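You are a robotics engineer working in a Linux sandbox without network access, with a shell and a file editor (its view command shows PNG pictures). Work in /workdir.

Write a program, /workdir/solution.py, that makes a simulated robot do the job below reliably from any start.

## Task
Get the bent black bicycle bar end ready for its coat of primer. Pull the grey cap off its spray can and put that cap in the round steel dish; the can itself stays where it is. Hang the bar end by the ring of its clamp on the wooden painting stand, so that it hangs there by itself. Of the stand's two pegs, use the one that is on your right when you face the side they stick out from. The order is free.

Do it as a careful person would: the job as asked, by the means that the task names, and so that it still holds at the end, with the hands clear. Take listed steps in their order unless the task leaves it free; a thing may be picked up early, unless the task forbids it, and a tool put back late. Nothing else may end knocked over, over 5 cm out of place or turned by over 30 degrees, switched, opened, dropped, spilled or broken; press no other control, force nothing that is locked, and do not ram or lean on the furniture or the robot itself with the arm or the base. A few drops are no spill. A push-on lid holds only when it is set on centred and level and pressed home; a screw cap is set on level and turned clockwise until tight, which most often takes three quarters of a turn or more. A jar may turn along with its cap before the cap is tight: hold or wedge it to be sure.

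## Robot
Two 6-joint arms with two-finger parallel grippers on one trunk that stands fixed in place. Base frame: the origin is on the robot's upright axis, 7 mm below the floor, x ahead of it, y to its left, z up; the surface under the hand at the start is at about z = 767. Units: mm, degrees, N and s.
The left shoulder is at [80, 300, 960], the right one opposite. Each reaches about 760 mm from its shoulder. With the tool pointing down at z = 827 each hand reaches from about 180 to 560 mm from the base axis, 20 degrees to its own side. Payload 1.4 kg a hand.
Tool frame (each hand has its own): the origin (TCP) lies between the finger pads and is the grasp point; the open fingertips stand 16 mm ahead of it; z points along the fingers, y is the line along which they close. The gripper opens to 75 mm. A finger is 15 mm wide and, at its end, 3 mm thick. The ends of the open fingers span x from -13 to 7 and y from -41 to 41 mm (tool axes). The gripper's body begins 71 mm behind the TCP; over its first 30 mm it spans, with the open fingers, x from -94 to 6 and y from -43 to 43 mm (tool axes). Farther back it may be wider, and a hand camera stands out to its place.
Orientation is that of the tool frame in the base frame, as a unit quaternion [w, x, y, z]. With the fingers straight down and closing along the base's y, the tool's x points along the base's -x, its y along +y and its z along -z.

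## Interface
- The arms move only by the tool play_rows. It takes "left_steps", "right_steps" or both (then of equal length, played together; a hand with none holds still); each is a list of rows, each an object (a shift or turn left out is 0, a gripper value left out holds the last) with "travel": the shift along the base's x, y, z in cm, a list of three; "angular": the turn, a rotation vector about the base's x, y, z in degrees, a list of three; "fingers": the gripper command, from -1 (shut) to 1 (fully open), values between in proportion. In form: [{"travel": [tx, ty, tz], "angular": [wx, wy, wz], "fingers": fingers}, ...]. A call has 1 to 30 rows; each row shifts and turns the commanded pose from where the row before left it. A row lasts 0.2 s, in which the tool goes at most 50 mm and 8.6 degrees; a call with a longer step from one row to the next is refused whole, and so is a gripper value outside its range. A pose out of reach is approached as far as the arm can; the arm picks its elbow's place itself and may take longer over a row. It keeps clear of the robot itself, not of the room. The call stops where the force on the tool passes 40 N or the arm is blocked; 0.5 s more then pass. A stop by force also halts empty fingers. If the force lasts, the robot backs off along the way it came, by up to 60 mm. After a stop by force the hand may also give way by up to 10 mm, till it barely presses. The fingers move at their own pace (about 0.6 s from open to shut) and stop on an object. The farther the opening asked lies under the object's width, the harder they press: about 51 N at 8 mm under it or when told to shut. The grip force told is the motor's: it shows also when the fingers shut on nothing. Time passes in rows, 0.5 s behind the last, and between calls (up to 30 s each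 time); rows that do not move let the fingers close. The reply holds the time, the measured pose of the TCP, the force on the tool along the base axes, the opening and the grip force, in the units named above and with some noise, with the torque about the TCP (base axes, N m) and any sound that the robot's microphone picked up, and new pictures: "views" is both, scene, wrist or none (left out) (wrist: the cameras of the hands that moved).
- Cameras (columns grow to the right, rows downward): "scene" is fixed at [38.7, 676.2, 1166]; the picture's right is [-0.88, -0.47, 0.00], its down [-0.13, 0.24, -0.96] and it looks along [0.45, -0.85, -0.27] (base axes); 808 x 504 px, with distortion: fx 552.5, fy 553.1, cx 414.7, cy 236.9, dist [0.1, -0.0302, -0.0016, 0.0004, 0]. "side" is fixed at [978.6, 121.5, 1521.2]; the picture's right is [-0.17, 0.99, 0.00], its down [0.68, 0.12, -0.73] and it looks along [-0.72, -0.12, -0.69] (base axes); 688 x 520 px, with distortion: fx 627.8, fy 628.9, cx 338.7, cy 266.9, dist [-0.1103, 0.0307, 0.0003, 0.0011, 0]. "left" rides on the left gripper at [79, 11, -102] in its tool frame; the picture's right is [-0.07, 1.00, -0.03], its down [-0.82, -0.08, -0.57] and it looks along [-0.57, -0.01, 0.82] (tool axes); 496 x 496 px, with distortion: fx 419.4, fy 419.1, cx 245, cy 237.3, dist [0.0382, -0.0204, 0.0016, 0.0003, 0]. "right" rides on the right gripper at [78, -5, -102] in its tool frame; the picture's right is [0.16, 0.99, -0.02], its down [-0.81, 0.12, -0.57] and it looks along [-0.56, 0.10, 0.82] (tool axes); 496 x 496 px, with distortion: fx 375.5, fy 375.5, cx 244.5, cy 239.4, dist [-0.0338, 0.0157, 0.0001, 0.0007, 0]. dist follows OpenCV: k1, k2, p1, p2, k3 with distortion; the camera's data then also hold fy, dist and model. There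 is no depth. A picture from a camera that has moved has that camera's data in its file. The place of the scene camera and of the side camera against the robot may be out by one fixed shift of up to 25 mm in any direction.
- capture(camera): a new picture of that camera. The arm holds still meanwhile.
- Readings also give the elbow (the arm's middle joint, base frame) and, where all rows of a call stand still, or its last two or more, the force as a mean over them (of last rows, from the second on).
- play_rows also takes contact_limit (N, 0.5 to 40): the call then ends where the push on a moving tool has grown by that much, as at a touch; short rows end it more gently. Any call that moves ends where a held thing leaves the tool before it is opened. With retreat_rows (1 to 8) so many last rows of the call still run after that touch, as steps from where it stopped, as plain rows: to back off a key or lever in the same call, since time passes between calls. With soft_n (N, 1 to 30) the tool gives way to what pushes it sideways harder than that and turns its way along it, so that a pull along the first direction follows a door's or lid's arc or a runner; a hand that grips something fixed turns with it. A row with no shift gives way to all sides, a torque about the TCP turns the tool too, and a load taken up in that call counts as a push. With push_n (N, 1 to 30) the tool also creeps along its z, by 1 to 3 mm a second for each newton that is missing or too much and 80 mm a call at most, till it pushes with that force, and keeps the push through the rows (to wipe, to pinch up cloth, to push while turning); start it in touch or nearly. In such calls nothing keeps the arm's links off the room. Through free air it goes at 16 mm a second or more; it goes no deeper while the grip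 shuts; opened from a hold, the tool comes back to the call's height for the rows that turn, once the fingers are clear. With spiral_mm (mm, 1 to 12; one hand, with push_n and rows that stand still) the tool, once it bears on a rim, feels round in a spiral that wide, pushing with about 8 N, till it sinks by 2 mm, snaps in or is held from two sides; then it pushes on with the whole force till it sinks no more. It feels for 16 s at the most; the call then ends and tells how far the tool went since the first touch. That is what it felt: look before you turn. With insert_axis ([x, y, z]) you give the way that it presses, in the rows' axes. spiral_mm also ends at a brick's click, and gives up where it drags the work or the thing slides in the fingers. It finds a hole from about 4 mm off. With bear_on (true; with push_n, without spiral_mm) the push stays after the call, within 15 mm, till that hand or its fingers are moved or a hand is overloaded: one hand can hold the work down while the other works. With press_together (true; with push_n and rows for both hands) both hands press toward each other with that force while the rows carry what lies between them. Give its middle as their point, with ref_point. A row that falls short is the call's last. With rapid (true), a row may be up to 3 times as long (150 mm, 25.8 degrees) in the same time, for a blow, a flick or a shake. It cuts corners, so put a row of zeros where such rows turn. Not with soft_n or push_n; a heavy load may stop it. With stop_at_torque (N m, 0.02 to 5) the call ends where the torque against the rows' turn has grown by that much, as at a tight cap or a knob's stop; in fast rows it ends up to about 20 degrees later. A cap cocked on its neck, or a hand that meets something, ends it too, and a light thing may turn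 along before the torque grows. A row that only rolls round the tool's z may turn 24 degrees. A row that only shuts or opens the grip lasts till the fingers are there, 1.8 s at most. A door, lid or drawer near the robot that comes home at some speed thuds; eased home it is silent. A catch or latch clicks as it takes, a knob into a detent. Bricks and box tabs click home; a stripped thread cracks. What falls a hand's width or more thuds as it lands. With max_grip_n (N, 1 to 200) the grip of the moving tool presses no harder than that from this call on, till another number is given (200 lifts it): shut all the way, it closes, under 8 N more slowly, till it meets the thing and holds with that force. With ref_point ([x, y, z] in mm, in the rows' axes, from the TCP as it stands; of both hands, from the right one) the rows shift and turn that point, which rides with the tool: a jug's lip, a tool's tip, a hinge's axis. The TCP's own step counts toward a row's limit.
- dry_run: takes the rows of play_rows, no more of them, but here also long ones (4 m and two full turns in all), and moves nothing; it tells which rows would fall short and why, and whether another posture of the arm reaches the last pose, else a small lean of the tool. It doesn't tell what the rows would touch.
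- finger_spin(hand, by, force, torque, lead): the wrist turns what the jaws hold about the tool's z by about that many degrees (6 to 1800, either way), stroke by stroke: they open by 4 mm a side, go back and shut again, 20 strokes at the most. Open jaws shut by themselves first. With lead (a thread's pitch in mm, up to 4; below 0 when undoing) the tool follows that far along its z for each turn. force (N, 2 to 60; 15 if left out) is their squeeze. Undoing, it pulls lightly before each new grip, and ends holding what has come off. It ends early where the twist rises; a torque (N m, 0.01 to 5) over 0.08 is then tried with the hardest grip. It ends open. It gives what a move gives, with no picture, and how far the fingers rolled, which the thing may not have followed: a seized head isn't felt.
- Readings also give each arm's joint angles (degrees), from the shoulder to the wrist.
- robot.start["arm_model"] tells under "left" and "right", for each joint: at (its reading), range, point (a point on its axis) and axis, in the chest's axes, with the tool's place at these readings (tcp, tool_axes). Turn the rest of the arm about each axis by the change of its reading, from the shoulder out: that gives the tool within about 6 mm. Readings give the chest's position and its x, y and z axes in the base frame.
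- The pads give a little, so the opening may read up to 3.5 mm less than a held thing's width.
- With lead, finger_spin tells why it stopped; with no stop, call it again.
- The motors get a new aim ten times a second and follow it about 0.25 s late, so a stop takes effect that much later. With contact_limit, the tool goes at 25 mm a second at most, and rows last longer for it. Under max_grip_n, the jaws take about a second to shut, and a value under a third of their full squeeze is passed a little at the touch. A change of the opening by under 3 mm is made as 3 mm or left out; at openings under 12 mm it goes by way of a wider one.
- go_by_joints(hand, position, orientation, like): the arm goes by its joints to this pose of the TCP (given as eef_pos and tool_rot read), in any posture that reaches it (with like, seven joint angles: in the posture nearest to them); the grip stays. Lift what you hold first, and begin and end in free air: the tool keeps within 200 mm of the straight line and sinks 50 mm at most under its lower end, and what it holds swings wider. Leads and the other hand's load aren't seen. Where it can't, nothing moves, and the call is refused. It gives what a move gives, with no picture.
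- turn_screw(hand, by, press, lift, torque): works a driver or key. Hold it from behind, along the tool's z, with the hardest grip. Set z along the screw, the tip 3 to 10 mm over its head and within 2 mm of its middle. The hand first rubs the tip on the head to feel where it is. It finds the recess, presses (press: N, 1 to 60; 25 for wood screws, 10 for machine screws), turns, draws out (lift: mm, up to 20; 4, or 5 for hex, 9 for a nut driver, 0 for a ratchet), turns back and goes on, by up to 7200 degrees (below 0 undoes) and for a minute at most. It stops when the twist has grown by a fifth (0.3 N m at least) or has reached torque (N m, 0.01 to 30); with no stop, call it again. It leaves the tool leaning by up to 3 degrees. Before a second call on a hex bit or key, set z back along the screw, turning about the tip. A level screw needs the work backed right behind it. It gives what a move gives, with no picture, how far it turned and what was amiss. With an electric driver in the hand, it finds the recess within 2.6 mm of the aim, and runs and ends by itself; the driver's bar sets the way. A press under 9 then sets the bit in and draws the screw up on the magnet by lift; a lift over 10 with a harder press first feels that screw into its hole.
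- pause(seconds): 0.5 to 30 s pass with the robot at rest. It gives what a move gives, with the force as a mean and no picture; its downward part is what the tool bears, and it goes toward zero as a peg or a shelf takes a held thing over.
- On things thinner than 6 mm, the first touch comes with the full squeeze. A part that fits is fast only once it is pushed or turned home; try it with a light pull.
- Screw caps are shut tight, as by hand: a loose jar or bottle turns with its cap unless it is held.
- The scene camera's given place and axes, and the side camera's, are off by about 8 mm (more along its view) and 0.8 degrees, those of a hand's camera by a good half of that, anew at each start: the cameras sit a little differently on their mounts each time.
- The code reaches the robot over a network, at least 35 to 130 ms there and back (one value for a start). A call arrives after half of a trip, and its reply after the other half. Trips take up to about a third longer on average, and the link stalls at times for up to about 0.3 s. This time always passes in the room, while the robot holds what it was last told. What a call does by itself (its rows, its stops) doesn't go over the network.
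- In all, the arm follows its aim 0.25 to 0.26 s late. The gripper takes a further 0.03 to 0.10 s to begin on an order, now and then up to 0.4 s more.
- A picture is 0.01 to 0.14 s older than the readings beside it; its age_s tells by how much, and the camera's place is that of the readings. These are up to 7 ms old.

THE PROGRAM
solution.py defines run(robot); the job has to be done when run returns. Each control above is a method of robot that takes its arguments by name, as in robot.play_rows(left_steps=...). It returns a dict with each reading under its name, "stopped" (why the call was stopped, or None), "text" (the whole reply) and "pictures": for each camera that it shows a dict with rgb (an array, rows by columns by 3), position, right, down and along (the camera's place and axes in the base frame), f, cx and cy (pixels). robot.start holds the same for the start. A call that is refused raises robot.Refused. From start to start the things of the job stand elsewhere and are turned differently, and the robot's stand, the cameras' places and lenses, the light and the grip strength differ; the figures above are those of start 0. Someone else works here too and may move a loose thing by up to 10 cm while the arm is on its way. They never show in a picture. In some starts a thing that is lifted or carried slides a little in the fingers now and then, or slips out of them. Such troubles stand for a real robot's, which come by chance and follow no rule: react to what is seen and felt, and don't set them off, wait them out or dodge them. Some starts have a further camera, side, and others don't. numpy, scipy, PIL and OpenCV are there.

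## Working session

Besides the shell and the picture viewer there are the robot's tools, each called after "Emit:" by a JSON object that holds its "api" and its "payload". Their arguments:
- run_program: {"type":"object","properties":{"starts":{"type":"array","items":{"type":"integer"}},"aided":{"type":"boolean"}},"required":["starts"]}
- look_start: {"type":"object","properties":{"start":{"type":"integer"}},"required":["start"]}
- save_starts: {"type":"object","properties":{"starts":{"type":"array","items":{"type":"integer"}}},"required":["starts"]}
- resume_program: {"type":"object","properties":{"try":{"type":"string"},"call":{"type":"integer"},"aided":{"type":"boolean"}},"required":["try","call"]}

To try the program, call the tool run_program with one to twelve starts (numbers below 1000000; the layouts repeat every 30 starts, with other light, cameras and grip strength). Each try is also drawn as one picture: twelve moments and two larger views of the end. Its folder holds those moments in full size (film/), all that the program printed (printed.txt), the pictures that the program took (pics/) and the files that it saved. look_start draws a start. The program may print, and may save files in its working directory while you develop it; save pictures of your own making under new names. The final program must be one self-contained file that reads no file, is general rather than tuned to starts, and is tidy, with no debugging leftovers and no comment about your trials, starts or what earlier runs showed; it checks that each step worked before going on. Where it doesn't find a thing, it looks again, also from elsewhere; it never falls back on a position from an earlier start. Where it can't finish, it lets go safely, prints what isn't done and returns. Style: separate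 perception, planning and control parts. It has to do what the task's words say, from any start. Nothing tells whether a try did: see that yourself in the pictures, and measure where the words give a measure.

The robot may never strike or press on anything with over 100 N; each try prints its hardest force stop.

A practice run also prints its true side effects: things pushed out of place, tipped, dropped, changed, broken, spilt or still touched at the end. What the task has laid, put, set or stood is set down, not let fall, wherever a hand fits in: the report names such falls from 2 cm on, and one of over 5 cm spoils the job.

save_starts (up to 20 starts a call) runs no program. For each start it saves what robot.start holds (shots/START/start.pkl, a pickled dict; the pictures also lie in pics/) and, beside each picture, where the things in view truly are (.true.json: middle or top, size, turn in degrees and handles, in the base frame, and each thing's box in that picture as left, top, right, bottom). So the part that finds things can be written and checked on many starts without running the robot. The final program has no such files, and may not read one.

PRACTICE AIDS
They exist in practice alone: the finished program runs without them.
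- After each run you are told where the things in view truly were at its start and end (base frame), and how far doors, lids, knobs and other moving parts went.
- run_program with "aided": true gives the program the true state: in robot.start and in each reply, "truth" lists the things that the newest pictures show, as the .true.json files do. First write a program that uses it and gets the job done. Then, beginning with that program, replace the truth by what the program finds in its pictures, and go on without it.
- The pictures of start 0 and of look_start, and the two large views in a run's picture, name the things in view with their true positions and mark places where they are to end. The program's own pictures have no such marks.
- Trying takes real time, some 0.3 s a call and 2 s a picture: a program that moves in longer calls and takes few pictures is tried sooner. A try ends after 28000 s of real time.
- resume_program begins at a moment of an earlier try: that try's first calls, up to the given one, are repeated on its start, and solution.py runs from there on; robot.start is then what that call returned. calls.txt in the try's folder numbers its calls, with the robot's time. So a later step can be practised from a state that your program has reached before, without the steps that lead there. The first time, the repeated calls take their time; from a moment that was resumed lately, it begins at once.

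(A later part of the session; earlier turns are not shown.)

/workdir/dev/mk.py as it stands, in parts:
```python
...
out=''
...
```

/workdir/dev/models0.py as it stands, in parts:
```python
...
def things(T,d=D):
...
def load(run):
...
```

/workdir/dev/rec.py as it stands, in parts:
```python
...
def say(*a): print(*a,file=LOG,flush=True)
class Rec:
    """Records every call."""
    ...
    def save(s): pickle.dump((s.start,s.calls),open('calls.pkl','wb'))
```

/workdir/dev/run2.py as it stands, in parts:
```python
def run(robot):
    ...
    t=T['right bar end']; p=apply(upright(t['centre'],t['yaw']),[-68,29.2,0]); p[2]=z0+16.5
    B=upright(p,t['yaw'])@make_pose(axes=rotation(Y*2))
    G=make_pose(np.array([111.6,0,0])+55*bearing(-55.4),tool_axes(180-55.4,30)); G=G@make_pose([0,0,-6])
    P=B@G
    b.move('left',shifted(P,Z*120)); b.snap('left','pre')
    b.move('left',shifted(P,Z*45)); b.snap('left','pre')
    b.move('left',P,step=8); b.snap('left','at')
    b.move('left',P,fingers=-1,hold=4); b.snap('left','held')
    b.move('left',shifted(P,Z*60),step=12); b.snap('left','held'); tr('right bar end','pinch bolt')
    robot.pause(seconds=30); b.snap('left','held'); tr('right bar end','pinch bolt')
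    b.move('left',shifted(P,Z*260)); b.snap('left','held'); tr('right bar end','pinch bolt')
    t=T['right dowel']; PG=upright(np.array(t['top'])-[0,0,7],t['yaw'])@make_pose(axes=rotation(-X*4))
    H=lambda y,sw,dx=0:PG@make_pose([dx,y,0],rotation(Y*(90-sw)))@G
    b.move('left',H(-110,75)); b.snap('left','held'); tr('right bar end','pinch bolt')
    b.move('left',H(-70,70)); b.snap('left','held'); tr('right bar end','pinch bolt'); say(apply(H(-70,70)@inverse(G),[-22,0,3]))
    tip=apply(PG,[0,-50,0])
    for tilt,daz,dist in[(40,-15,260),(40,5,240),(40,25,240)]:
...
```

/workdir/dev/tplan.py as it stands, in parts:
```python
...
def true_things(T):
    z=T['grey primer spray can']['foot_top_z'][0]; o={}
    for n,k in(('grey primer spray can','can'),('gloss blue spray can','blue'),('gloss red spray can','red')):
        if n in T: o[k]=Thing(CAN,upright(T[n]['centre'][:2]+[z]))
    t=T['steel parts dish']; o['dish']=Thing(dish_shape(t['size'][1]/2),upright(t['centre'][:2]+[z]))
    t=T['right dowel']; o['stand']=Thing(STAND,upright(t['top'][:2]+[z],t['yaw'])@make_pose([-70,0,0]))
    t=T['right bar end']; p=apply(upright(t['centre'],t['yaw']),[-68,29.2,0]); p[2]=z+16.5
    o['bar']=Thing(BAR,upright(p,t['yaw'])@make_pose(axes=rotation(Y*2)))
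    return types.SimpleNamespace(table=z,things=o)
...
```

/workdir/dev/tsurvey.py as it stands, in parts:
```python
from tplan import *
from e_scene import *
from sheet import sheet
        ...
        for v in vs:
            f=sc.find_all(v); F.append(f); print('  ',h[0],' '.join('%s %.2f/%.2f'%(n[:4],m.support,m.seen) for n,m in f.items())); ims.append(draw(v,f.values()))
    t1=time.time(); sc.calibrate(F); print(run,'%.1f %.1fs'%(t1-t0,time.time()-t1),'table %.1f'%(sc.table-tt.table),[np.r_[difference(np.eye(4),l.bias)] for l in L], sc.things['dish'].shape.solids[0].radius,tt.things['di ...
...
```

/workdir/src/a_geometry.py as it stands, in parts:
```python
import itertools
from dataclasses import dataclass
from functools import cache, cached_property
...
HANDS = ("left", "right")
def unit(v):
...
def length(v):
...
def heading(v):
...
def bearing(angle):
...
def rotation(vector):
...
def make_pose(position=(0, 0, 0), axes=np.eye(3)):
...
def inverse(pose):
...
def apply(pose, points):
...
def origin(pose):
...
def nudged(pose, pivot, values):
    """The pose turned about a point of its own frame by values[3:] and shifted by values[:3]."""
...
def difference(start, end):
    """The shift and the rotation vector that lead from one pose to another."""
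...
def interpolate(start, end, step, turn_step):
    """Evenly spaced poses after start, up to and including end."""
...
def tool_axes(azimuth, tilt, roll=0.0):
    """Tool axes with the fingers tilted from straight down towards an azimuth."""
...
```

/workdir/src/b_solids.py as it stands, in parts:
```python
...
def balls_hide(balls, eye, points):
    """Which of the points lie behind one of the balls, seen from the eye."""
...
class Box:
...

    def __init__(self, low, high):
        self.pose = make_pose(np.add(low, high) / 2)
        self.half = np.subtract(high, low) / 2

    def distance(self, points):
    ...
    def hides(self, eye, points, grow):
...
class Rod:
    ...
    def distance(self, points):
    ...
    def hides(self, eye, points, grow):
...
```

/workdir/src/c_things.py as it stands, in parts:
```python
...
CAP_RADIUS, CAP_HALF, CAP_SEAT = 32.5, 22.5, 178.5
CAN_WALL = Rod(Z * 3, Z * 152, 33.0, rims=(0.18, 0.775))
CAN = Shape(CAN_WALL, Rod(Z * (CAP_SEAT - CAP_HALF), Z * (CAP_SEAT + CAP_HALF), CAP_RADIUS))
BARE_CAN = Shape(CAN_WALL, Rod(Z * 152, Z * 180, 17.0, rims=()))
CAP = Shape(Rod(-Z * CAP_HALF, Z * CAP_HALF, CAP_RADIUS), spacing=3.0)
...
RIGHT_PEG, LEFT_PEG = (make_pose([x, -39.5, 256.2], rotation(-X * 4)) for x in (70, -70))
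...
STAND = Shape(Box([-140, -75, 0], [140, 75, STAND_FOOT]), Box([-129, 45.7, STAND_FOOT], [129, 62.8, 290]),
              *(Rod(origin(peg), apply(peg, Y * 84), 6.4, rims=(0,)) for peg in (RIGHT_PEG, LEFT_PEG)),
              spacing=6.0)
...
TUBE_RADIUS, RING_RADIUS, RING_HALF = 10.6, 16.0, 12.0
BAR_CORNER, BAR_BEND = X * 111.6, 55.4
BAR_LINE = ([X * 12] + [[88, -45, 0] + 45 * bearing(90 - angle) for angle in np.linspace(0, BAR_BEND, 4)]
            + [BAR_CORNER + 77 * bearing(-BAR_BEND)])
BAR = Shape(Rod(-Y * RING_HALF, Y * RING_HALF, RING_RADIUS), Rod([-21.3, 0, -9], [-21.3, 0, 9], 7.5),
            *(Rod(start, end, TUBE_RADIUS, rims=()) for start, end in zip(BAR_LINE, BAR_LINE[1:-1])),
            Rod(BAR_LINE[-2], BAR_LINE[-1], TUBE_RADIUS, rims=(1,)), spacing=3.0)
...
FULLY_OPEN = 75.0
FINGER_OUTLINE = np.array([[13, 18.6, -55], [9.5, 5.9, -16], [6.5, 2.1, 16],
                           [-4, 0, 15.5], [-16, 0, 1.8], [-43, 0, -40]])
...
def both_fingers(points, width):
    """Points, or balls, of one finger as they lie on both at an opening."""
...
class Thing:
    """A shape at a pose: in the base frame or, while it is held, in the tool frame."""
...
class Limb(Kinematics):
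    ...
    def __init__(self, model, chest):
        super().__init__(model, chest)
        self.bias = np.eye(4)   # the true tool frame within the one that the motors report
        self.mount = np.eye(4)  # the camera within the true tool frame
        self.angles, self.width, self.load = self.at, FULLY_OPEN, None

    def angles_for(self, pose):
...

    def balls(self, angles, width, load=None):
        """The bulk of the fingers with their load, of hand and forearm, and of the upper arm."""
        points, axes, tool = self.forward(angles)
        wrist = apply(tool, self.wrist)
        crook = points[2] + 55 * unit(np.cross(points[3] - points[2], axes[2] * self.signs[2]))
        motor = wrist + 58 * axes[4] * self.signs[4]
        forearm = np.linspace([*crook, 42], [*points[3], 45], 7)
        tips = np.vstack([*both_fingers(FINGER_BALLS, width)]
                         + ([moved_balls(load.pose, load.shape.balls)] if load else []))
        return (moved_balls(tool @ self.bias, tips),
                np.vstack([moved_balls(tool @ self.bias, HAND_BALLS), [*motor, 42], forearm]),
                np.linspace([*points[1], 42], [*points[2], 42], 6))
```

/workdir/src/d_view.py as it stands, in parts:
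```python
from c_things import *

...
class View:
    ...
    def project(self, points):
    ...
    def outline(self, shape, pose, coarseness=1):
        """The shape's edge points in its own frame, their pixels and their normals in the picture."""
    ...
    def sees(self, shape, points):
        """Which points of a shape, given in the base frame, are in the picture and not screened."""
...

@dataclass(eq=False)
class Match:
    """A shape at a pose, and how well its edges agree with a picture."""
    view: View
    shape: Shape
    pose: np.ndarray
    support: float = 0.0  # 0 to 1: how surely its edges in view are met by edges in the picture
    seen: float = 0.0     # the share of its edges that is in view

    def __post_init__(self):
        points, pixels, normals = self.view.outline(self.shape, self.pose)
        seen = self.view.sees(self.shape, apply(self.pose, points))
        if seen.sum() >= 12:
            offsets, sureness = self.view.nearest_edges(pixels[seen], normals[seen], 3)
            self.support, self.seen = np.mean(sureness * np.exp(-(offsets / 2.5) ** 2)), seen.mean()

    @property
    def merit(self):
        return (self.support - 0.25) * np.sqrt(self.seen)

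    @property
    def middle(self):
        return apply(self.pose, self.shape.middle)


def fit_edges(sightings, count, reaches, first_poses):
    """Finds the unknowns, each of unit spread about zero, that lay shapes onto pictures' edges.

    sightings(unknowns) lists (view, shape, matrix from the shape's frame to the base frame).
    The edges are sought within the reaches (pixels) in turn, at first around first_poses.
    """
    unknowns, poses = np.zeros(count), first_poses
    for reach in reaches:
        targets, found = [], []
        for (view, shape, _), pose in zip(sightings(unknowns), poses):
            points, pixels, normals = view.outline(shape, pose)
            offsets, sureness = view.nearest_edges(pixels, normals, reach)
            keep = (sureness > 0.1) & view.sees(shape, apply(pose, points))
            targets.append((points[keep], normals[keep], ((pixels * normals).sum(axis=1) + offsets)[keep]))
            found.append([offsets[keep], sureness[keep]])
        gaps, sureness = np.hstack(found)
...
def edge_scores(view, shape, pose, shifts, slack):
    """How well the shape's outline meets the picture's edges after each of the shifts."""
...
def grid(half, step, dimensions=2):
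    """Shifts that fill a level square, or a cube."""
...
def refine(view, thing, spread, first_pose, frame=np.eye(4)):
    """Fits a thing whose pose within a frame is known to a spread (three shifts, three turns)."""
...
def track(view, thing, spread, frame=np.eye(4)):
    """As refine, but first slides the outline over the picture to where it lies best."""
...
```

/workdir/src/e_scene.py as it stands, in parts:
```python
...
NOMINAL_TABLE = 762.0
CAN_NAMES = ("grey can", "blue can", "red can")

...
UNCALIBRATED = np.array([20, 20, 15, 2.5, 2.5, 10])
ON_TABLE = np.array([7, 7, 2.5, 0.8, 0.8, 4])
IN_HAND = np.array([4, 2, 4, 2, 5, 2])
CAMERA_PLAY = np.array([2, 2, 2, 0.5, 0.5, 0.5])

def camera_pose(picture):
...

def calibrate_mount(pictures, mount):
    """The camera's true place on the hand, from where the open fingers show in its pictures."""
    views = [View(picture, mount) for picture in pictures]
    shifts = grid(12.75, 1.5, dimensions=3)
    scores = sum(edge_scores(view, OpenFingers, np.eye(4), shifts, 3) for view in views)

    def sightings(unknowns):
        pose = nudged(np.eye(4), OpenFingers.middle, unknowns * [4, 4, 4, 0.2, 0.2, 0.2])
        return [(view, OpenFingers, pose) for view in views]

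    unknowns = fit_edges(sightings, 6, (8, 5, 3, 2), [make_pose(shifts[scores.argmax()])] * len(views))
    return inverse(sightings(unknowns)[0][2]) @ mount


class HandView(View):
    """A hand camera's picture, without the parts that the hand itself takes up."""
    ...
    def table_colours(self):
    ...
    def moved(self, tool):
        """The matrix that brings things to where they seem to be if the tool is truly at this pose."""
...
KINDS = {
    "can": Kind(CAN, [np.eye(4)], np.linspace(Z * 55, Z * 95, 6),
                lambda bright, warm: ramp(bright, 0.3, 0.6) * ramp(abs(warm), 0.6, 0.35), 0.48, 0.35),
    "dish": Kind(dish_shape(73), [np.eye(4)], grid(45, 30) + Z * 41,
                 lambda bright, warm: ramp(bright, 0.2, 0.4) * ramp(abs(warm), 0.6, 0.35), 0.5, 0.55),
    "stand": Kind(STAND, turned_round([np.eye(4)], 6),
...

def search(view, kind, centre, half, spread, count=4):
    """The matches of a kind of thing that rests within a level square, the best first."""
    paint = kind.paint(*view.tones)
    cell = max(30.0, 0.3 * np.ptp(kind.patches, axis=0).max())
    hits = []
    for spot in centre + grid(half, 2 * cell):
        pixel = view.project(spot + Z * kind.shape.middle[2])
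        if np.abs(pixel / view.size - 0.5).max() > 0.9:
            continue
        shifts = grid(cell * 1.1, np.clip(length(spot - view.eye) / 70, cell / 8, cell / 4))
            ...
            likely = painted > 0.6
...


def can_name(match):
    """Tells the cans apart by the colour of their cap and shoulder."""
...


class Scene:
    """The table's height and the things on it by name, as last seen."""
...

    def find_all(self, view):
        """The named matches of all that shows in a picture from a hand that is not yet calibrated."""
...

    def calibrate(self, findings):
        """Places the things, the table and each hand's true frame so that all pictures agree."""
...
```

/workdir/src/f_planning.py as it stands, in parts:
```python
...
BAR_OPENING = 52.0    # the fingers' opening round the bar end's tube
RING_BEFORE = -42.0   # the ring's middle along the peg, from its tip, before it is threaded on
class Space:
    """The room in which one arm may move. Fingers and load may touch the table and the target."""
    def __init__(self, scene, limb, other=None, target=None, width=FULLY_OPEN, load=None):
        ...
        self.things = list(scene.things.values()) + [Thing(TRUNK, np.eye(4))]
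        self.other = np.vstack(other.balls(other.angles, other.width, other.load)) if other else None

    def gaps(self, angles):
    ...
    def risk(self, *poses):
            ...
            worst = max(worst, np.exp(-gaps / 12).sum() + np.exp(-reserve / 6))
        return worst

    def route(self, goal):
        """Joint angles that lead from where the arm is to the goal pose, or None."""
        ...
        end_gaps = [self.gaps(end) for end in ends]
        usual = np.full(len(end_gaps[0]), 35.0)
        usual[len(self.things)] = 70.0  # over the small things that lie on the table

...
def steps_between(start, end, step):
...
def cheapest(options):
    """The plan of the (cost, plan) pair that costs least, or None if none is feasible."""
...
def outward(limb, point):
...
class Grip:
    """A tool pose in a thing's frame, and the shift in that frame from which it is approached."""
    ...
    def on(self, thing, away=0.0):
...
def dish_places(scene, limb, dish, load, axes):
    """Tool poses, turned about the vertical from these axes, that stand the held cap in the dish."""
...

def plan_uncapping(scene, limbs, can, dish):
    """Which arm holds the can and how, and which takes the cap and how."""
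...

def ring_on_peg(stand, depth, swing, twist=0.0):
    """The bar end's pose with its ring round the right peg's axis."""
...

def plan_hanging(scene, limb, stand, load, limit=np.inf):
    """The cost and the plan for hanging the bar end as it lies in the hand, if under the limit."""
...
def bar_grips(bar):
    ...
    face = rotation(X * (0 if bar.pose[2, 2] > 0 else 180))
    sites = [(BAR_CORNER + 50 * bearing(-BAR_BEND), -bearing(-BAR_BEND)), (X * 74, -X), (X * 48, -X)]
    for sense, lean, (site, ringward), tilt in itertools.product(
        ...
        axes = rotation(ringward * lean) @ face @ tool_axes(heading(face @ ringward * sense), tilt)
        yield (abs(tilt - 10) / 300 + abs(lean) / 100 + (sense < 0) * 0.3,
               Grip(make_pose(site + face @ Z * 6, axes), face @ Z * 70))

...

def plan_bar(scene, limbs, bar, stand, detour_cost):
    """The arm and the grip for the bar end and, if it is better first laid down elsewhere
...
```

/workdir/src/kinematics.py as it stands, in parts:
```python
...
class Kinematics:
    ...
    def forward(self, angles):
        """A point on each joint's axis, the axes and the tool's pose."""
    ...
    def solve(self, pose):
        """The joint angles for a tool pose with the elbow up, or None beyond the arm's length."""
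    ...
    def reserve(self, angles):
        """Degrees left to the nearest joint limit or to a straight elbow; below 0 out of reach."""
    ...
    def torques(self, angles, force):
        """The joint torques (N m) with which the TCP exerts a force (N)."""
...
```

```bash
cd /workdir/src
python3 - <<'EOF'
s=open('e_scene.py').read()
old=s[s.index('def search('):s.index('def can_name')]
s=s.replace(old,'''def search(view, kind, centre, half, spread, count=5):
    """The matches of a kind of thing that rests within a level square, the best first."""
    paint = kind.paint(*view.tones)
    cell = max(30.0, 0.3 * np.ptp(kind.patches, axis=0).max())
    waist = apply(kind.attitudes[0], kind.patches[0]) * Z
    hits = []
    for spot in centre + grid(half, 2 * cell):
        shifts = grid(cell * 1.1, np.clip(length(spot - view.eye) / 65, cell / 7, cell / 4))
        cells = view.cells(view.project(spot + waist + shifts))
        if spot[0] < 80 or length(spot - view.eye) > 900 or (paint[cells] * view.clear[cells]).mean() < 0.1:
            continue
        for pose in (shifted(attitude, spot) for attitude in kind.attitudes):
            painted = kind.painted(view, paint, apply(pose, kind.patches) + shifts[:, None])
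            likely = painted > 0.6
            if likely.any():
                scores = edge_scores(view, kind.shape, pose, shifts[likely], 4) * painted[likely]
                hits.append((scores.max(), shifted(pose, shifts[likely][scores.argmax()])))
    hits.sort(key=lambda hit: -hit[0])
    matches = [refine(view, Thing(kind.shape, pose), spread, pose) for score, pose in hits[:count] if score > 0.05]
    return sorted(filter(kind.accepts, matches), key=lambda match: -match.merit)


''')
old=s[s.index('    def find_all('):s.index('    def calibrate(')]
s=s.replace(old,'''    def kind(self, name):
        kind = KINDS["can" if name in CAN_NAMES else name]
        return replace(kind, shape=self.things[name].shape) if name in self.things else kind

    def find_all(self, view, findings):
        """The matches, by name, in a picture from a hand that is not calibrated yet.
        What the earlier findings show beyond doubt is sought near that place alone."""
        found = {}
        for name in ("can", "dish", "stand", "bar end"):
            sure = [earlier[name].middle for earlier in findings if name in earlier and earlier[name].merit > 0.38]
            centre, half = (sure[0], 80) if sure else (WORK_MIDDLE, WORK_HALF)
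            for match in search(view, KINDS[name], np.r_[centre[:2], self.table], half, UNCALIBRATED, 7):
                if abs(match.pose[2, 3] - self.table) < 60:
                    found.setdefault(can_name(match) if name == "can" else name, match)
        return {name: match for name, match in found.items() if name}

    def update(self, view, name, within=0.0):
        """Looks for a thing where it was last seen, then within a distance. Tells if it is found."""
        thing, kind = self.things[name], self.kind(name)
        matches = list(filter(kind.accepts, [track(view, thing, ON_TABLE)]))
        if within and not (matches and matches[0].support > 0.62):
            matches += search(view, kind, np.r_[thing.middle[:2], self.table], within, ON_TABLE)
        matches = [match for match in matches if thing.shape is not CAN or can_name(match) in (name, None)]
        if matches:
            thing.pose = max(matches, key=lambda match: match.merit).pose
        return bool(matches)

''')
s=s.replace('CAN_NAMES =','WORK_MIDDLE, WORK_HALF = np.array([480.0, 100.0]), 660.0\nCAN_NAMES =')
s+='''

def track_load(view, limb):
    """Follows the held thing in the hand's own picture and tells how far it has slid."""
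    match = track(view, limb.load, IN_HAND, view.tool)
    if match.support < 0.35:
        return 0.0
    before, limb.load.pose = limb.load.pose, inverse(view.tool) @ match.pose
    return length(origin(before) - origin(limb.load.pose))


def relate_ring_to_peg(own_view, other_views, load, stand):
    """Corrects the held bar end's pose and the stand's, as they are for the hand that holds it,
    with that hand's picture and the other hand's. Tells how many of the latter showed both."""
    held = Thing(BAR, own_view.tool @ load.pose)
    matches = [Match(own_view, BAR, held.pose), track(own_view, stand, ELSEWHERE * [1, 1, 1, 0.3, 0.3, 0.3])]
    matches = [match for match in matches if match.support > 0.4]
    witnesses = []
    for view in other_views:
        pair = [track(view, held, ELSEWHERE), track(view, stand, ELSEWHERE * [1, 1, 1, 0.3, 0.3, 0.3])]
        if min(match.support for match in pair) > 0.35:
            matches += pair
            witnesses.append(view)
    if not witnesses:
        return 0

    def corrected(unknowns):
        return (nudged(load.pose, BAR.middle, unknowns[:6] * IN_HAND),
                nudged(stand.pose, origin(RIGHT_PEG), unknowns[6:12] * [4, 4, 4, 1, 1, 1]))

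    def sightings(unknowns):
        in_hand, standing = corrected(unknowns)
        poses = {BAR: own_view.tool @ in_hand, STAND: standing}
        moves = {view: view.moved(nudged(view.tool, np.zeros(3), play * 2 * CAMERA_PLAY))
                 for view, play in zip(witnesses, unknowns[12:].reshape(-1, 6))}
        return [(match.view, match.shape, moves.get(match.view, np.eye(4)) @ poses[match.shape])
                for match in matches]

    load.pose, stand.pose = corrected(
        fit_edges(sightings, 12 + 6 * len(witnesses), (5, 4, 3, 3), [match.pose for match in matches]))
    return len(witnesses)
'''
s=s.replace("CAMERA_PLAY =","ELSEWHERE = np.array([6, 6, 6, 3, 3, 3])\nCAMERA_PLAY =")
open('e_scene.py','w').write(s)
s=open('a_geometry.py').read(); open('a_geometry.py','w').write(s.replace("import dataclass","import dataclass, replace"))
s=open('c_things.py').read()
s=s.replace('''    def balls(self, angles''','''    def bulk(self, *poses):
        """All the balls of the arm at these poses, or else where it is."""
        postures = [self.angles_for(pose) for pose in poses] or [self.angles]
        return np.vstack([part for angles in postures for part in self.balls(angles, self.width, self.load)])

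    def balls(self, angles''')
s=s.replace("        self.angles, self.width, self.load =","        self.table_colour = None  # as the hand's camera sees it\n        self.angles, self.width, self.load =")
open('c_things.py','w').write(s)
s=open('f_planning.py').read()
s=s.replace("from c_things","from e_scene")
s=s.replace("        self.other = np.vstack(other.balls(other.angles, other.width, other.load)) if other else None\n","        self.other = other  # the other arm's balls\n")
s=s.replace("        usual = np.full(","        if end_gaps[1].min() < 0:\n            return None\n        usual = np.full(")
s=s.replace("        return worst\n","        return worst\n",1)
old=s[s.index('def ring_on_peg'):s.index('def plan_hanging')]
s=s.replace("\n\n"+old,'''
    def tool(self, stand, load, depth, swing=None):
        return ring_on_peg(stand, depth, self.threading if swing is None else swing, self.twist) @ inverse(load.pose)

    def tools(self, stand, load):
        """The tool's poses from before the peg to clear of the bar end."""
        parting = self.tool(stand, load, self.depth, self.parting)
        return [*(self.tool(stand, load, depth) for depth in (RING_BEFORE, 0, self.depth)),
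                self.tool(stand, load, self.depth, (self.threading + self.parting) / 2),
                parting, parting @ make_pose(self.leaving)]


'''+old)
s=s.replace('''               Grip(make_pose(site + face @ Z * 6, axes), face @ Z * 70))''','''               Grip(make_pose(site + face @ Z * max(4.0, -lowest), axes), face @ Z * 70))''')
s=s.replace('''        yield (abs(tilt - 10) / 300''','''        lowest = apply(bar.pose @ make_pose(site, axes), fingers)[:, 2].min() - table
        yield (abs(tilt - 10) / 300''')
s=s.replace('''    sites = [(BAR_CORNER''','''    table = apply(bar.pose, BAR_LINE)[:, 2].min() - TUBE_RADIUS - 0.5
    fingers = np.vstack(both_fingers(FINGER_OUTLINE, 2 * TUBE_RADIUS))
    sites = [(BAR_CORNER''')
s+='''

@dataclass
class Viewpoint:
    cost: float
    pose: np.ndarray
    sight: np.ndarray  # from the camera to what it looks at


def viewpoints(scene, limb, other, points, distance, screens):
    """Tool poses from which the hand's camera sees the points below its fingers, the best first."""
    space, target, found = Space(scene, limb, other), np.mean(points, axis=0), []
    for turn, tilt, remove in itertools.product(range(-75, 76, 15), range(-15, 91, 12), (0.85, 1, 1.2, 1.5)):
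        axes = tool_axes(outward(limb, target) + turn, tilt)
        sight = axes @ rotation(-Y * 22) @ Z * distance * remove
        pose = make_pose(target - sight - axes @ origin(limb.mount), axes)
        risk = space.risk(pose)
        if risk < 0.5 and space.gaps(limb.angles_for(pose))[len(space.things)] > 80:
            found.append(Viewpoint(3 * risk + abs(remove - 1) + abs(turn) / 250
                                   + 3 * np.mean(screens(target - sight, points)), pose, sight))
    return sorted(found, key=lambda viewpoint: viewpoint.cost)


def plan_inspection(scene, limb, other, thing):
    """Tool poses from which to look at a thing, the best first."""
    def screens(eye, points):
        return np.any([screen.hides(eye, points) for screen in scene.things.values() if screen is not thing]
                      + [balls_hide(other, eye, points)], axis=0)

    points = apply(thing.pose, [origin(solid.pose) for solid in thing.shape.solids])
    found = viewpoints(scene, limb, other, points, 480 if thing.shape is STAND else 380, screens)
    for viewpoint in found:
        viewpoint.cost += abs(unit(viewpoint.sight)[2] + 0.75)
    return sorted(found, key=lambda viewpoint: viewpoint.cost)


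def plan_watching(scene, limb, holder, stand, hanging):
    """Two tool poses from which the free hand sees, from different sides, the ring and the peg."""
    poses = hanging.tools(stand, holder.load)
    hand = np.vstack(holder.balls(holder.angles_for(poses[0]), holder.width)) + [0, 0, 0, 4]
    peg = stand.pose @ RIGHT_PEG

    def screens(eye, points):
        return np.any([thing.hides(eye, points, -7) for thing in scene.things.values()]
                      + [balls_hide(hand, eye, points)], axis=0)

    def doubt(*pair):
        sights = [viewpoint.sight @ peg[:3, :3] for viewpoint in pair]
        knowledge = sum((np.eye(3) - 0.98 * np.outer(unit(sight), unit(sight))) * (240 / length(sight)) ** 2
                        for sight in sights)
        return np.sqrt(np.diag(np.linalg.inv(knowledge)) @ [1, 0.2, 1])

    points = apply(peg, np.outer([RING_BEFORE - 10, RING_BEFORE + 10, -15, 0, 20], Y))
    found = viewpoints(scene, limb, holder.bulk(*poses), points, 240, screens)
    return cheapest((first.cost + 1.2 * second.cost + 0.7 * doubt(first, second), (first.pose, second.pose))
                    for second, first in itertools.combinations(found[:70], 2))
'''
open('f_planning.py','w').write(s)
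EOF
cat > g_control.py <<'EOF'
from f_planning import *

# ======================================================================================
# Control: moving the soft arms by their readings.
# ======================================================================================


class Setback(Exception):
    """A step has not worked out."""


class Arm(Limb):
    """Drives one arm. Its joints are springs with friction, so they are aimed past their goal."""

    SLACK = np.array([0.22, 0.6, 0.55, 0.42, 0.35, 0.35])  # degrees by which a joint trails
    STIFFNESS = np.radians([80, 80, 80, 10, 10, 10])       # N m per degree
    MOST_ROWS = 28

    def __init__(self, robot, hand):
        super().__init__(robot.start["arm_model"][hand], np.array(robot.start["chest position"]))
        self.robot, self.hand, self.partner = robot, hand, None
        self.read(robot.start)
        self.mount = inverse(self.pose) @ camera_pose(robot.start["pictures"][hand])
        self.aim = self.angles     # the joint angles that the motors were last told
        self.sag = np.zeros(6)     # what is added to them against the weight
        self.trend = np.zeros(6)   # the way, -1 to 1, in which each joint was last going

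    def read(self, reply):
        axes = Rotation.from_quat(np.roll(reply[f"{self.hand}_tool_rot"], -1)).as_matrix()
        self.angles = self.solve(make_pose(reply[f"{self.hand}_eef_pos"], axes))
        if self.angles is None:
            self.angles = np.array(reply[f"{self.hand}_joint angles"])[self.JOINTS]
        self.width = reply[f"{self.hand}_gripper_width"]

    def rows(self, aims):
        poses = [self.forward(aim)[2] for aim in [self.aim, *aims]]
        return [{"travel": (shift / 10).tolist(), "angular": turn.tolist()}
                for shift, turn in map(difference, poses, poses[1:])]

    def play(self, aims, partner_aims=None, fingers=None, **options):
        """Makes one call, with a row for each aim, and checks that it ran to its end."""
        moves = {self: aims} if partner_aims is None else {self: aims, self.partner: partner_aims}
        steps = {f"{arm.hand}_steps": arm.rows(way) for arm, way in moves.items()}
        if fingers is not None:
            steps[f"{self.hand}_steps"][0]["fingers"] = fingers
        try:
            reply = self.robot.play_rows(**steps, **options)
        except self.robot.Refused as refusal:
            raise Setback(f"a move of the {self.hand} arm was refused: {refusal}") from refusal
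        self.read(reply)
        self.partner.read(reply)
        trouble = reply["stopped"] or next((key for key in reply if "out of reach" in key), None)
        for arm, way in moves.items():
            passed = np.vstack([np.linspace(*pair, 20) for pair in zip([arm.aim, *way], way)])
            arm.aim = passed[length(passed - arm.angles).argmin() if trouble else -1]
        if self.load and self.width < 12:
            raise Setback(f"the {self.hand} hand lost what it held")
        if trouble:
            raise Setback(f"the {self.hand} arm did not finish a move: {trouble}")
        return reply

    def glide(self, way, pace):
        """Goes through these joint angles at up to pace mm a row, easing in and out."""
        nodes = np.vstack([self.angles] + [steps_between(*pair, 1.5) for pair in zip([self.angles, *way], way)])
        poses = [self.forward(node)[2] for node in nodes]
        efforts = [max(length(shift) / pace, length(turn) / min(pace / 4, 5.5), np.abs(change).max() / 6, 1e-6)
                   for (shift, turn), change in zip(map(difference, poses, poses[1:]), np.diff(nodes, axis=0))]
        marks = np.r_[0, np.cumsum(efforts)]
        count = int(marks[-1] + min(marks[-1], 2)) + 2
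        speeds = np.minimum(np.minimum(np.arange(count), np.arange(count)[::-1]) + 1, 3)
        aims, before = [], self.angles
        for mark in np.cumsum(speeds) / speeds.sum() * marks[-1]:
            angles = np.array([np.interp(mark, marks, joint) for joint in nodes.T])
            self.trend = np.clip(self.trend + (angles - before) / 0.15, -1, 1)
            aims.append(np.clip(angles + self.sag + self.SLACK * self.trend, *(self.limits + [0.5, -0.5]).T))
            before = angles
        aims = list(steps_between(self.aim, aims[0], 2.0)) + aims[1:] + aims[-1:]
        for first in range(0, len(aims), self.MOST_ROWS):
            self.play(aims[first:first + self.MOST_ROWS])
        self.sag = np.clip(self.sag + 0.7 * (way[-1] - self.angles), -1.5, 1.5)

    def move(self, *poses, pace=12.0):
        """Takes the tool through the poses along straight lines."""
        way = [self.angles_for(pose) for pair in zip([self.pose, *poses], poses)
               for pose in interpolate(*pair, 8.0, 3.0)]
        if min(map(self.reserve, way)) < min(0.0, self.reserve(self.angles) - 1):
            raise Setback(f"a pose is out of the {self.hand} arm's reach")
        self.glide(way, pace)

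    def miss(self, pose, point=np.zeros(3)):
        """How a point of the tool frame lies from where it would be at the pose."""
        return apply(self.pose, point) - apply(pose, point)

    def settle(self, pose, point=np.zeros(3), tolerance=1.3):
        """Moves to the pose and corrects till a point of the tool frame is in its place."""
        for _ in range(6):
            self.move(pose, pace=8.0)
            if not tolerance < length(self.miss(pose, point)) < 15:
                break
        if length(self.miss(pose, point)) > 6:
            raise Setback(f"something holds the {self.hand} hand back")

    def set_down(self, pose):
        """Lowers the load to the pose and on till it is felt to rest. Tells whether it does."""
        self.settle(shifted(pose, Z * 12), tolerance=2.5)
        sag = self.sag
        for depth in (5, 10, 15):
            self.move(shifted(pose, -Z * depth), pace=3.0)
            self.sag = sag
            if self.miss(pose)[2] + depth > 3.5:
                self.trend = np.zeros(6)
                self.glide([self.angles], 3.0)
                return True
        return False

    def straining(self, force, angles):
        """The aim at which the arm, held at these angles, exerts a force at the TCP."""
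        return angles + self.sag + self.torques(angles, force) / self.STIFFNESS

    def open(self, width=FULLY_OPEN):
        self.load = None
        if abs(self.width - width) > 3:
            self.play([self.aim] * 4, fingers=2 * width / FULLY_OPEN - 1)

    def close(self, force, width):
        """Shuts the fingers and tells whether they hold something of about that width."""
        self.play([self.aim] * 7, fingers=-1, max_grip_n=force)
        return -6 < self.width - width < 5

    def picture(self):
        return self.robot.capture(camera=self.hand)["pictures"][self.hand]
EOF
cat > h_job.py <<'EOF'
from g_control import *

# ======================================================================================
# The job.
# ======================================================================================

ATTEMPTS = 6
CAN_SQUEEZE, CAP_SQUEEZE, BAR_SQUEEZE = 45, 32, 200  # N
HARDEST_PULL = 38                                    # N
PEG_PLAY = 5.0                                       # between the peg and the ring's bore, all round

# The left hand's lookouts (x, y, z, azimuth, tilt); the right hand's are their mirror images.
LOOKOUTS = [(300, 330, 1050, 15, 12), (330, 190, 1100, -22, 27), (290, 130, 1055, -38, 13), (300, 240, 1050, -12, 12)]
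FURTHER_LOOKOUTS = [(290, 380, 1070, 32, 18), (230, 380, 1030, 50, 2), (330, 330, 1100, 3, 28),
                    (260, 200, 1040, 35, 8), (250, 140, 1030, -50, 2)]
PARKING = (280, 370, 1060, 15, 15)


def lookout(arm, x, y, z, azimuth, tilt):
    side = np.sign(arm.base[1])
    return make_pose([x, side * y, z], tool_axes(side * azimuth, tilt))


class Worker:
    """Both arms and the scene: safe travel, and looking for things."""

    def __init__(self, robot):
        self.robot, self.scene = robot, Scene()
        self.things = self.scene.things
        left, right = self.arms = [Arm(robot, hand) for hand in HANDS]
        left.partner, right.partner = right, left

    def space(self, arm):
        return Space(self.scene, arm, arm.partner.bulk(), width=arm.width, load=arm.load)

    def travel(self, arm, pose):
        way = self.space(arm).route(pose)
        if way is None:
            raise Setback(f"there is no free way for the {arm.hand} arm")
        arm.glide(way, 25.0 if arm.load else 35.0)

    def park(self, arm):
        pose = lookout(arm, *PARKING)
        if length(arm.miss(pose)) > 20:
            self.travel(arm, pose)

    def rise(self, arm, height):
        """Lifts the tool straight up to a height, tilting it outward only as far as its reach needs."""
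        start, poses, tilt = arm.pose, [], 0.0
        axis = np.cross(bearing(outward(arm, origin(start))), Z)
        for lift in np.arange(15.0, height - start[2, 3] + 15, 15.0):
            for tilt in np.arange(tilt, 45.0, 2.0):
                pose = nudged(start, np.zeros(3), np.r_[Z * lift, axis * tilt])
                if arm.reserve(arm.angles_for(pose)) > 3:
                    poses.append(pose)
                    break
        if poses:
            arm.move(*poses, pace=25.0)

    def view(self, arm):
        view = HandView(arm.picture(), arm, arm.pose, arm.width)
        view.screens = [*self.things.values(),
                        *(Thing(each.load.shape, each.pose @ each.load.pose) for each in self.arms if each.load)]
        view.balls = np.vstack(arm.partner.balls(arm.partner.angles, arm.partner.width))
        return view

    def survey(self):
        """Finds the things and the table, and calibrates both hands on them."""
        findings = []
        for arm in self.arms:
            self.rise(arm, 1030)
            arm.open()
            self.park(arm)
        for arm in self.arms:
            shots = []
            for place in LOOKOUTS:
                self.travel(arm, lookout(arm, *place))
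                shots.append((arm.picture(), arm.pose))
            self.park(arm)
            arm.mount = calibrate_mount([picture for picture, _ in shots], arm.mount)
            views = [HandView(picture, arm, tool, FULLY_OPEN) for picture, tool in shots]
            arm.table_colour = np.median(np.vstack([view.table_colours() for view in views]), axis=0)
            for view in views:
                findings.append(self.scene.find_all(view, findings))
        for arm in self.arms:
            for place in FURTHER_LOOKOUTS:
                if all(sum(found[name].merit for found in findings if name in found) > least for name, least in (
                        ("grey can", 0.6), ("dish", 0.6), ("stand", 0.6), ("bar end", 0.6),
                        ("blue can", 0.3), ("red can", 0.2))):
                    break
                self.travel(arm, lookout(arm, *place))
                findings.append(self.scene.find_all(self.view(arm), findings))
            self.park(arm)
        if not any(findings):
            raise Setback("nothing of the job is to be seen")
        self.scene.calibrate(findings)

    def glance(self, arm, name):
        """Corrects a thing's pose from where the arm is; it must not have moved much."""
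        before = self.things[name].middle
        if not self.scene.update(self.view(arm), name, within=130):
            raise Setback(f"the {name} does not show where it was")
        if length(self.things[name].middle - before) > 20:
            raise Setback(f"the {name} has moved")

    def inspect(self, name, arms):
        """Takes a good look at a thing with one of these arms, and seeks it if it is gone."""
        if name not in self.things:
            self.things[name] = Thing(self.scene.kind(name).shape, make_pose(np.r_[WORK_MIDDLE, 0]))
        for within in (150, WORK_HALF):
            for arm in arms:
                if within < WORK_HALF:
                    found = plan_inspection(self.scene, arm, arm.partner.bulk(), self.things[name])
                    poses = [viewpoint.pose for viewpoint in found[:16:15]]
                else:
                    poses = [lookout(arm, *place) for place in LOOKOUTS + FURTHER_LOOKOUTS]
                for pose in poses:
                    if self.space(arm).risk(pose) < 0.6:
                        self.travel(arm, pose)
                        arm.open()
                        view = self.view(arm)
                        if self.scene.update(view, name, within):
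                            return self.things[name]
                self.park(arm)
        raise Setback(f"the {name} is not to be found")


class CapStep:
    """Pulls the grey cap off its can and puts it in the dish."""
    goal = "putting the grey cap in the dish"

    def __init__(self, worker):
        self.worker, self.scene, self.things = worker, worker.scene, worker.things

    def attempt(self):
        arm = next((arm for arm in self.worker.arms if arm.load), None)
        if not arm and "cap" in self.things:
            if self.is_done(self.worker.arms[::-1]):
                return
            arm = self.pick_up()
        arm = arm or self.uncap()
        self.put_in_dish(arm)
        if not self.is_done([arm, arm.partner]):
            raise Setback("the cap is not in the dish")

    def is_done(self, arms):
        cap = self.worker.inspect("cap", arms)
        offset = cap.middle - origin(self.worker.inspect("dish", arms).pose)
        return length(offset[:2]) < 45 and offset[2] < 48

    def uncap(self):
        worker = self.worker
        if "dish" not in self.things:
            worker.inspect("dish", worker.arms[::-1])
        can = worker.inspect("grey can", worker.arms)
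        plan = plan_uncapping(self.scene, worker.arms, can, self.things["dish"])
        if not plan:
            raise Setback("the hands cannot both get at the grey can")
        holder, hold, taker, take = plan
        worker.park(taker)
        self.reach_round(holder, hold, can)
        if not holder.close(CAN_SQUEEZE, 2 * CAN_WALL.radius):
            raise Setback("the fingers missed the can")
        self.reach_round(taker, take, can)
        if not taker.close(CAP_SQUEEZE, 2 * CAP_RADIUS):
            raise Setback("the fingers missed the cap")
        seat = inverse(taker.pose) @ can.pose @ make_pose(Z * CAP_SEAT)
        self.pull(holder, taker, take.on(can, 1.3))
        can.shape, taker.load = BARE_CAN, Thing(CAP, shifted(seat, -Y * seat[1, 3]))
        holder.open()
        holder.move(*(shifted(holder.pose, can.pose[:3, :3] @ hold.approach * share)
                      for share in ([0.4, 0.4, 0.3], 1.0)), pace=8.0)
        return taker

    def reach_round(self, arm, grip, can):
        """Brings the open fingers round the can or its cap, steering by the hand's camera."""
        self.worker.travel(arm, grip.on(can, 1))
        arm.open()
        for away in (1, 0.65):
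            arm.settle(grip.on(can, away))
            self.worker.glance(arm, "grey can")
        arm.settle(grip.on(can, 0.65), tolerance=1.0)
        arm.move(grip.on(can), pace=5.0)
        if length(arm.miss(grip.on(can))) > 3:
            arm.settle(grip.on(can), tolerance=3.0)

    def pull(self, holder, taker, clear):
        """Pulls the cap up ever harder, with the can pressed down as hard, till it comes off."""
        held, taken, start = holder.angles, taker.angles, taker.pose[2, 3] - holder.pose[2, 3]
        try:
            for force in np.arange(2.0, HARDEST_PULL, 1.5):
                reply = taker.play([taker.straining(Z * force, taken)] * 2,
                                   [holder.straining(-Z * force, held)] * 2)
                if "pop" in str(reply.get("heard")) or taker.pose[2, 3] - holder.pose[2, 3] > start + 25:
                    break
            else:
                taker.glide([taken], 10.0)
                raise Setback("the cap does not come off")
        finally:
            holder.play(list(steps_between(holder.aim, holder.straining(-Z * 0.5, holder.angles), 3.0)))
        if taker.width < 50:
            raise Setback("the fingers slid off the cap")
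        taker.move(clear)

    def pick_up(self):
        """Takes up the cap where it has come to lie."""
        plan = plan_loose_cap(self.scene, self.worker.arms, self.things["cap"], self.things["dish"])
        if not plan:
            raise Setback("the cap lies out of reach")
        arm, grip, width = plan
        self.worker.take(arm, "cap", grip, FULLY_OPEN, CAP_SQUEEZE, width)
        return arm

    def put_in_dish(self, arm):
        worker = self.worker
        worker.park(arm.partner)
        track_load(worker.view(arm), arm)
        for height in (110, 60):
            pose = self.dish_pose(arm)
            worker.travel(arm, shifted(pose, Z * height))
            view = worker.view(arm)
            track_load(view, arm)
            if not self.scene.update(view, "dish", within=130) and height > 100:
                worker.park(arm)
                worker.inspect("dish", [arm.partner])
                worker.park(arm.partner)
        pose = self.dish_pose(arm)
        arm.move(shifted(pose, Z * 60))
        if not arm.set_down(pose):
            raise Setback("the cap met no floor in the dish")
        worker.let_go(arm, "cap", FULLY_OPEN)

    def dish_pose(self, arm):
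        pose = cheapest(dish_places(self.scene, arm, self.things["dish"], arm.load, arm.pose[:3, :3]))
        if pose is None:
            raise Setback("the dish is out of reach")
        return pose


class BarStep:
    """Hangs the bar end by its ring on the stand's right peg."""
    goal = "hanging the bar end on the right peg"

    def __init__(self, worker):
        self.worker, self.scene, self.things = worker, worker.scene, worker.things
        self.detour_cost = 0.35

    def attempt(self):
        arm = next((arm for arm in self.worker.arms if arm.load), None) or self.pick_up()
        self.hang(arm)
        if not self.is_done(arm.partner):
            raise Setback("the bar end is not seen on the peg")

    def pick_up(self):
        """Takes the bar end so that it can be hung, first laying it down elsewhere if need be."""
        worker = self.worker
        stand = worker.inspect("stand", worker.arms[::-1])
        arms = worker.arms
        for _ in range(4):
            worker.park(arms[1])
            bar = worker.inspect("bar end", arms)
            plan = plan_bar(self.scene, worker.arms, bar, stand, self.detour_cost)
            if not plan:
                break
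            arm, grip, place = plan
            worker.take(arm, "bar end", grip, BAR_OPENING, BAR_SQUEEZE, 2 * TUBE_RADIUS)
            if not place:
                return arm
            worker.lay_down(arm, "bar end", place.pose, BAR_OPENING)
            self.detour_cost += 0.6
            arms = [arm, arm.partner]
        raise Setback("no grip on the bar end lets it reach the peg")

    def hang(self, arm):
        worker, stand, watcher = self.worker, self.things["stand"], arm.partner
        hanging = plan_hanging(self.scene, arm, stand, arm.load)[1]
        posts = hanging and plan_watching(self.scene, watcher, arm, stand, hanging)
        if not posts:
            raise Setback("the bar end cannot be hung as it lies in the hand")

        def go(depth):
            arm.settle(hanging.tool(stand, arm.load, depth), origin(arm.load.pose))

        worker.park(watcher)
        watcher.open()
        worker.travel(arm, hanging.tool(stand, arm.load, RING_BEFORE))
        track_load(worker.view(arm), arm)
        go(RING_BEFORE)
        self.measure(arm, posts)
        go(RING_BEFORE + 8)
        go(-RING_HALF - 8)
        self.measure(arm, posts[::-1])
        go(-RING_HALF - 6)
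        for depth in (0, RING_HALF + 4, hanging.depth):
            pose = hanging.tool(stand, arm.load, depth)
            arm.move(pose, pace=4.0)
            if length(arm.miss(pose, origin(arm.load.pose))) > 8:
                raise Setback("the ring does not slide onto the peg")
        offset = self.measure(arm, posts)
        if np.hypot(offset[0], offset[2]) > 11:
            raise Setback("the ring has missed the peg")
        for swing in np.arange(hanging.threading - 10, hanging.parting - 1, -10):
            arm.move(hanging.tool(stand, arm.load, hanging.depth, swing), pace=8.0)
        arm.move(shifted(hanging.tool(stand, arm.load, hanging.depth, hanging.parting), -Z * PEG_PLAY), pace=3.0)
        arm.open(BAR_OPENING)
        arm.move(arm.pose @ make_pose(hanging.leaving))
        self.things["bar end"] = Thing(BAR, shifted(ring_on_peg(stand, hanging.depth, 0), -Z * PEG_PLAY))

    def measure(self, arm, posts):
        """Looks at ring and peg from the other hand's posts; gives the ring's place in the peg's frame."""
        worker, stand, views = self.worker, self.things["stand"], []
        for post in posts:
            if length(arm.partner.miss(post)) > 15:
                worker.travel(arm.partner, post)
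            views.append(worker.view(arm.partner))
        own_view = worker.view(arm)
        track_load(own_view, arm)
        if not relate_ring_to_peg(own_view, views, arm.load, stand):
            raise Setback("ring and peg do not show")
        return apply(inverse(stand.pose @ RIGHT_PEG) @ arm.pose, origin(arm.load.pose))

    def is_done(self, arm):
        self.robot.pause(seconds=6)
        match = track(self.worker.view(arm), self.things["bar end"], np.array([8, 8, 3, 6, 6, 6]))
        offset = apply(inverse(self.things["stand"].pose @ RIGHT_PEG), origin(match.pose))
        return match.support > 0.4 and np.hypot(offset[0], offset[2]) < 14


def take(self, arm, name, grip, opening, squeeze, width):
    """Picks a thing up from the table."""
    thing = self.things[name]
    self.park(arm.partner)
    self.travel(arm, grip.on(thing, 1))
    arm.settle(grip.on(thing, 1), tolerance=3.0)
    self.glance(arm, name)
    arm.open(opening)
    arm.settle(grip.on(thing, 0.4))
    self.glance(arm, name)
    arm.settle(grip.on(thing, 0.15))
    sag = arm.sag
    arm.move(grip.on(thing), pace=3.0)
    arm.sag = sag
    if not arm.close(squeeze, width):
        raise Setback(f"the fingers missed the {name}")
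    in_hand = inverse(arm.pose) @ thing.pose
    arm.load = Thing(thing.shape, shifted(in_hand, -Y * (in_hand @ grip.pose)[1, 3]))
    del self.things[name]
    arm.move(shifted(arm.pose, Z * 60), pace=8.0)
    track_load(self.view(arm), arm)


def lay_down(self, arm, name, place, opening):
    self.travel(arm, shifted(place, Z * 60) @ inverse(arm.load.pose))
    track_load(self.view(arm), arm)
    if not arm.set_down(place @ inverse(arm.load.pose)):
        raise Setback(f"the {name} met no table")
    self.let_go(arm, name, opening)


def let_go(self, arm, name, opening):
    self.things[name] = Thing(arm.load.shape, arm.pose @ arm.load.pose)
    arm.open(opening)
    arm.move(shifted(arm.pose, Z * 65), pace=8.0)


Worker.take, Worker.lay_down, Worker.let_go = take, lay_down, let_go


def run(robot):
    worker = Worker(robot)
    worker.survey()
    for step in (CapStep(worker), BarStep(worker)):
        step.attempt()
        for arm in worker.arms:
            worker.park(arm)
EOF
cd ../dev && cat > hooks.py <<'EOF'
import traceback
_run=run; G={}; PICS=[]
def draw(view,items,k=1,gamma=.7):
    im=(255*(np.clip(view.rgb[...,::-1],0,255)/255)**gamma).astype(np.uint8).copy()
    for m in items:
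        pts,px,_=view.outline(m.shape,m.pose); ok=view.sees(m.shape,apply(m.pose,pts))
        for u in px[ok]: cv2.circle(im,tuple(np.round(u*16).astype(int)),12,(0,255,0),-1,cv2.LINE_AA,4)
    return im[::-1,::-1].copy()
def pic(tag,view,items):
    PICS.append(tag); cv2.imwrite('v%02d_%s.jpg'%(len(PICS),tag.replace(' ','')),draw(view,items)); return 'v%02d'%len(PICS)
def wrapm(cls,name,after=None,before=None):
    f=getattr(cls,name)
    def g(*a,**k):
        t=_time.process_time(); b=before(*a,**k) if before else None
        r=f(*a,**k)
        if after: after(r,b,*a,**k)
        if _time.process_time()-t>3 and not before: say('   slow',name,round(_time.process_time()-t))
        return r
    setattr(cls,name,g)
class _NS:
    def __getattr__(s,n): return globals()[n]
    def __setattr__(s,n,v): globals()[n]=v
NS=_NS()
nc=lambda:'#%d'%len(G['r'].calls)
def tiltof(P): return round(float(np.degrees(np.arccos(np.clip(abs(P[2,2]),0,1)))),1)
wrapm(Scene,'find_all',lambda r,b,s,v,f:say(' find',v.limb.hand[0],pic('find',v,r.values()),' '.join('%s %.2f/%.2f'%(n[:4],m.support,m.seen) for n,m in r.items())))
wrapm(Scene,'calibrate',lambda r,b,s,f:say('CAL table %.1f'%s.table,[np.r_[difference(np.eye(4),a.bias)] for a in G['w'].arms],[(n,origin(t.pose)[:2]) for n,t in s.things.items()]))
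def _upd(r,b,s,v,n,within=0):
    t=s.things[n]; m=Match(v,t.shape,t.pose); say(nc(),'see',v.limb.hand[0],n,r,'%.2f/%.2f'%(m.support,m.seen),origin(t.pose),'d',t.middle-b,'tilt',tiltof(t.pose),pic(n,v,[t]))
wrapm(Scene,'update',_upd,lambda s,v,n,within=0:s.things[n].middle)
def _tl(r,b,v,l):
    m=Match(v,l.load.shape,v.tool@l.load.pose); say(nc(),'load %.2f/%.2f'%(m.support,m.seen),*difference(b,l.load.pose),pic('load',v,[m]))
wrapm(NS,'track_load',_tl,lambda v,l:l.load.pose)
def _rel(r,b,o,vs,load,stand):
    B=o.tool@load.pose; out=[]
    for v in [o]+vs:
        ms=[Match(v,BAR,B),Match(v,STAND,stand.pose)] if v is o else [track(v,Thing(BAR,B),ELSEWHERE),track(v,stand,ELSEWHERE*[1,1,1,.3,.3,.3])]
        out+=[pic('rel',v,ms)]+['%.2f/%.2f'%(m.support,m.seen) for m in ms]
    say(nc(),'REL',r,'ring',apply(inverse(stand.pose@RIGHT_PEG),origin(B)),'dload',*difference(b[0],load.pose),'dpeg',difference(b[1]@RIGHT_PEG,stand.pose@RIGHT_PEG)[0],*out)
    T=G['r'].T
    if 'pinch bolt' in T and 'right dowel' in T:
        A=stand.pose[:3,:3]; say('    truth-est bolt-dowel',(np.subtract(T['pinch bolt']['centre'],T['right dowel']['top'])-(apply(B,[-21.3,0,3.5])-apply(stand.pose,[70,0,260])))@A)
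wrapm(NS,'relate_ring_to_peg',_rel,lambda o,vs,load,stand:(load.pose,stand.pose))
def _play(r,b,a,*x,**k):
    if r.get('heard'): say(nc(),'HEARD',r['heard'],r[a.hand+'_force'])
wrapm(Arm,'play',_play)
wrapm(Arm,'settle',lambda r,b,a,P,point=np.zeros(3),tolerance=0:say('   settle',a.hand[0],len(G['r'].calls)-b,a.miss(P,point)),lambda *a,**k:len(G['r'].calls))
wrapm(Arm,'move',lambda r,b,a,*P,pace=12:(pace<6 or length(a.miss(P[-1]))>6) and say('   move',a.hand[0],a.miss(P[-1],origin(a.load.pose) if a.load else np.zeros(3))))
wrapm(Arm,'close',lambda r,b,a,f,w:say(nc(),'CLOSE',a.hand[0],a.width,origin(a.pose)))
wrapm(Arm,'straining',lambda r,b,a,f,q:f[2]>0 and say('   pull',f[2],origin(a.pose),origin(a.partner.pose)))
wrapm(NS,'plan_uncapping',lambda r,b,*a:r and say('PLAN cap holder',r[0].hand,[(round(heading(g.pose[:,2])),tiltof(g.pose)) for g in r[1::2]]))
wrapm(NS,'plan_bar',lambda r,b,*a:r and say('PLAN bar',r[0].hand,origin(r[1].pose),'lean,tilt',np.degrees(np.arcsin(r[1].pose[2,[1,0]]))*[1,-1],'via',r[2] and r[2].middle))
wrapm(NS,'plan_watching',lambda r,b,sc,l,h,st,H:say('PLAN',H.threading,H.parting,H.twist,H.depth,r and [apply(inverse(st.pose@RIGHT_PEG)@p,origin(l.mount)) for p in r]))
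wrapm(Space,'route')
wrapm(Worker,'__init__',lambda r,b,w,robot:G.update(w=w))
_si=Setback.__init__
Setback.__init__=lambda s,*a:(_si(s,*a),say(nc(),'SETBACK',*a))[0]
def run(robot):
    G['r']=r=Rec(robot)
    try: _run(r); say('END',nc(),round(_time.process_time()))
    except Exception as e: say(traceback.format_exc(limit=-3)); print('EXC',repr(e)[:150])
    r.save()
EOF
cat > build.sh <<'EOF'
cd /workdir
F="src/a_geometry.py src/kinematics.py src/b_solids.py src/c_things.py src/d_view.py src/e_scene.py src/f_planning.py src/g_control.py src/h_job.py"
if [ "$1" = dev ]; then python3 dev/mk.py $F dev/rec.py dev/hooks.py; else python3 dev/mk.py $F; fi
python3 -m pyflakes solution.py 2>/dev/null; wc -l solution.py
EOF
sh build.sh dev
```

```text
1824 solution.py
```

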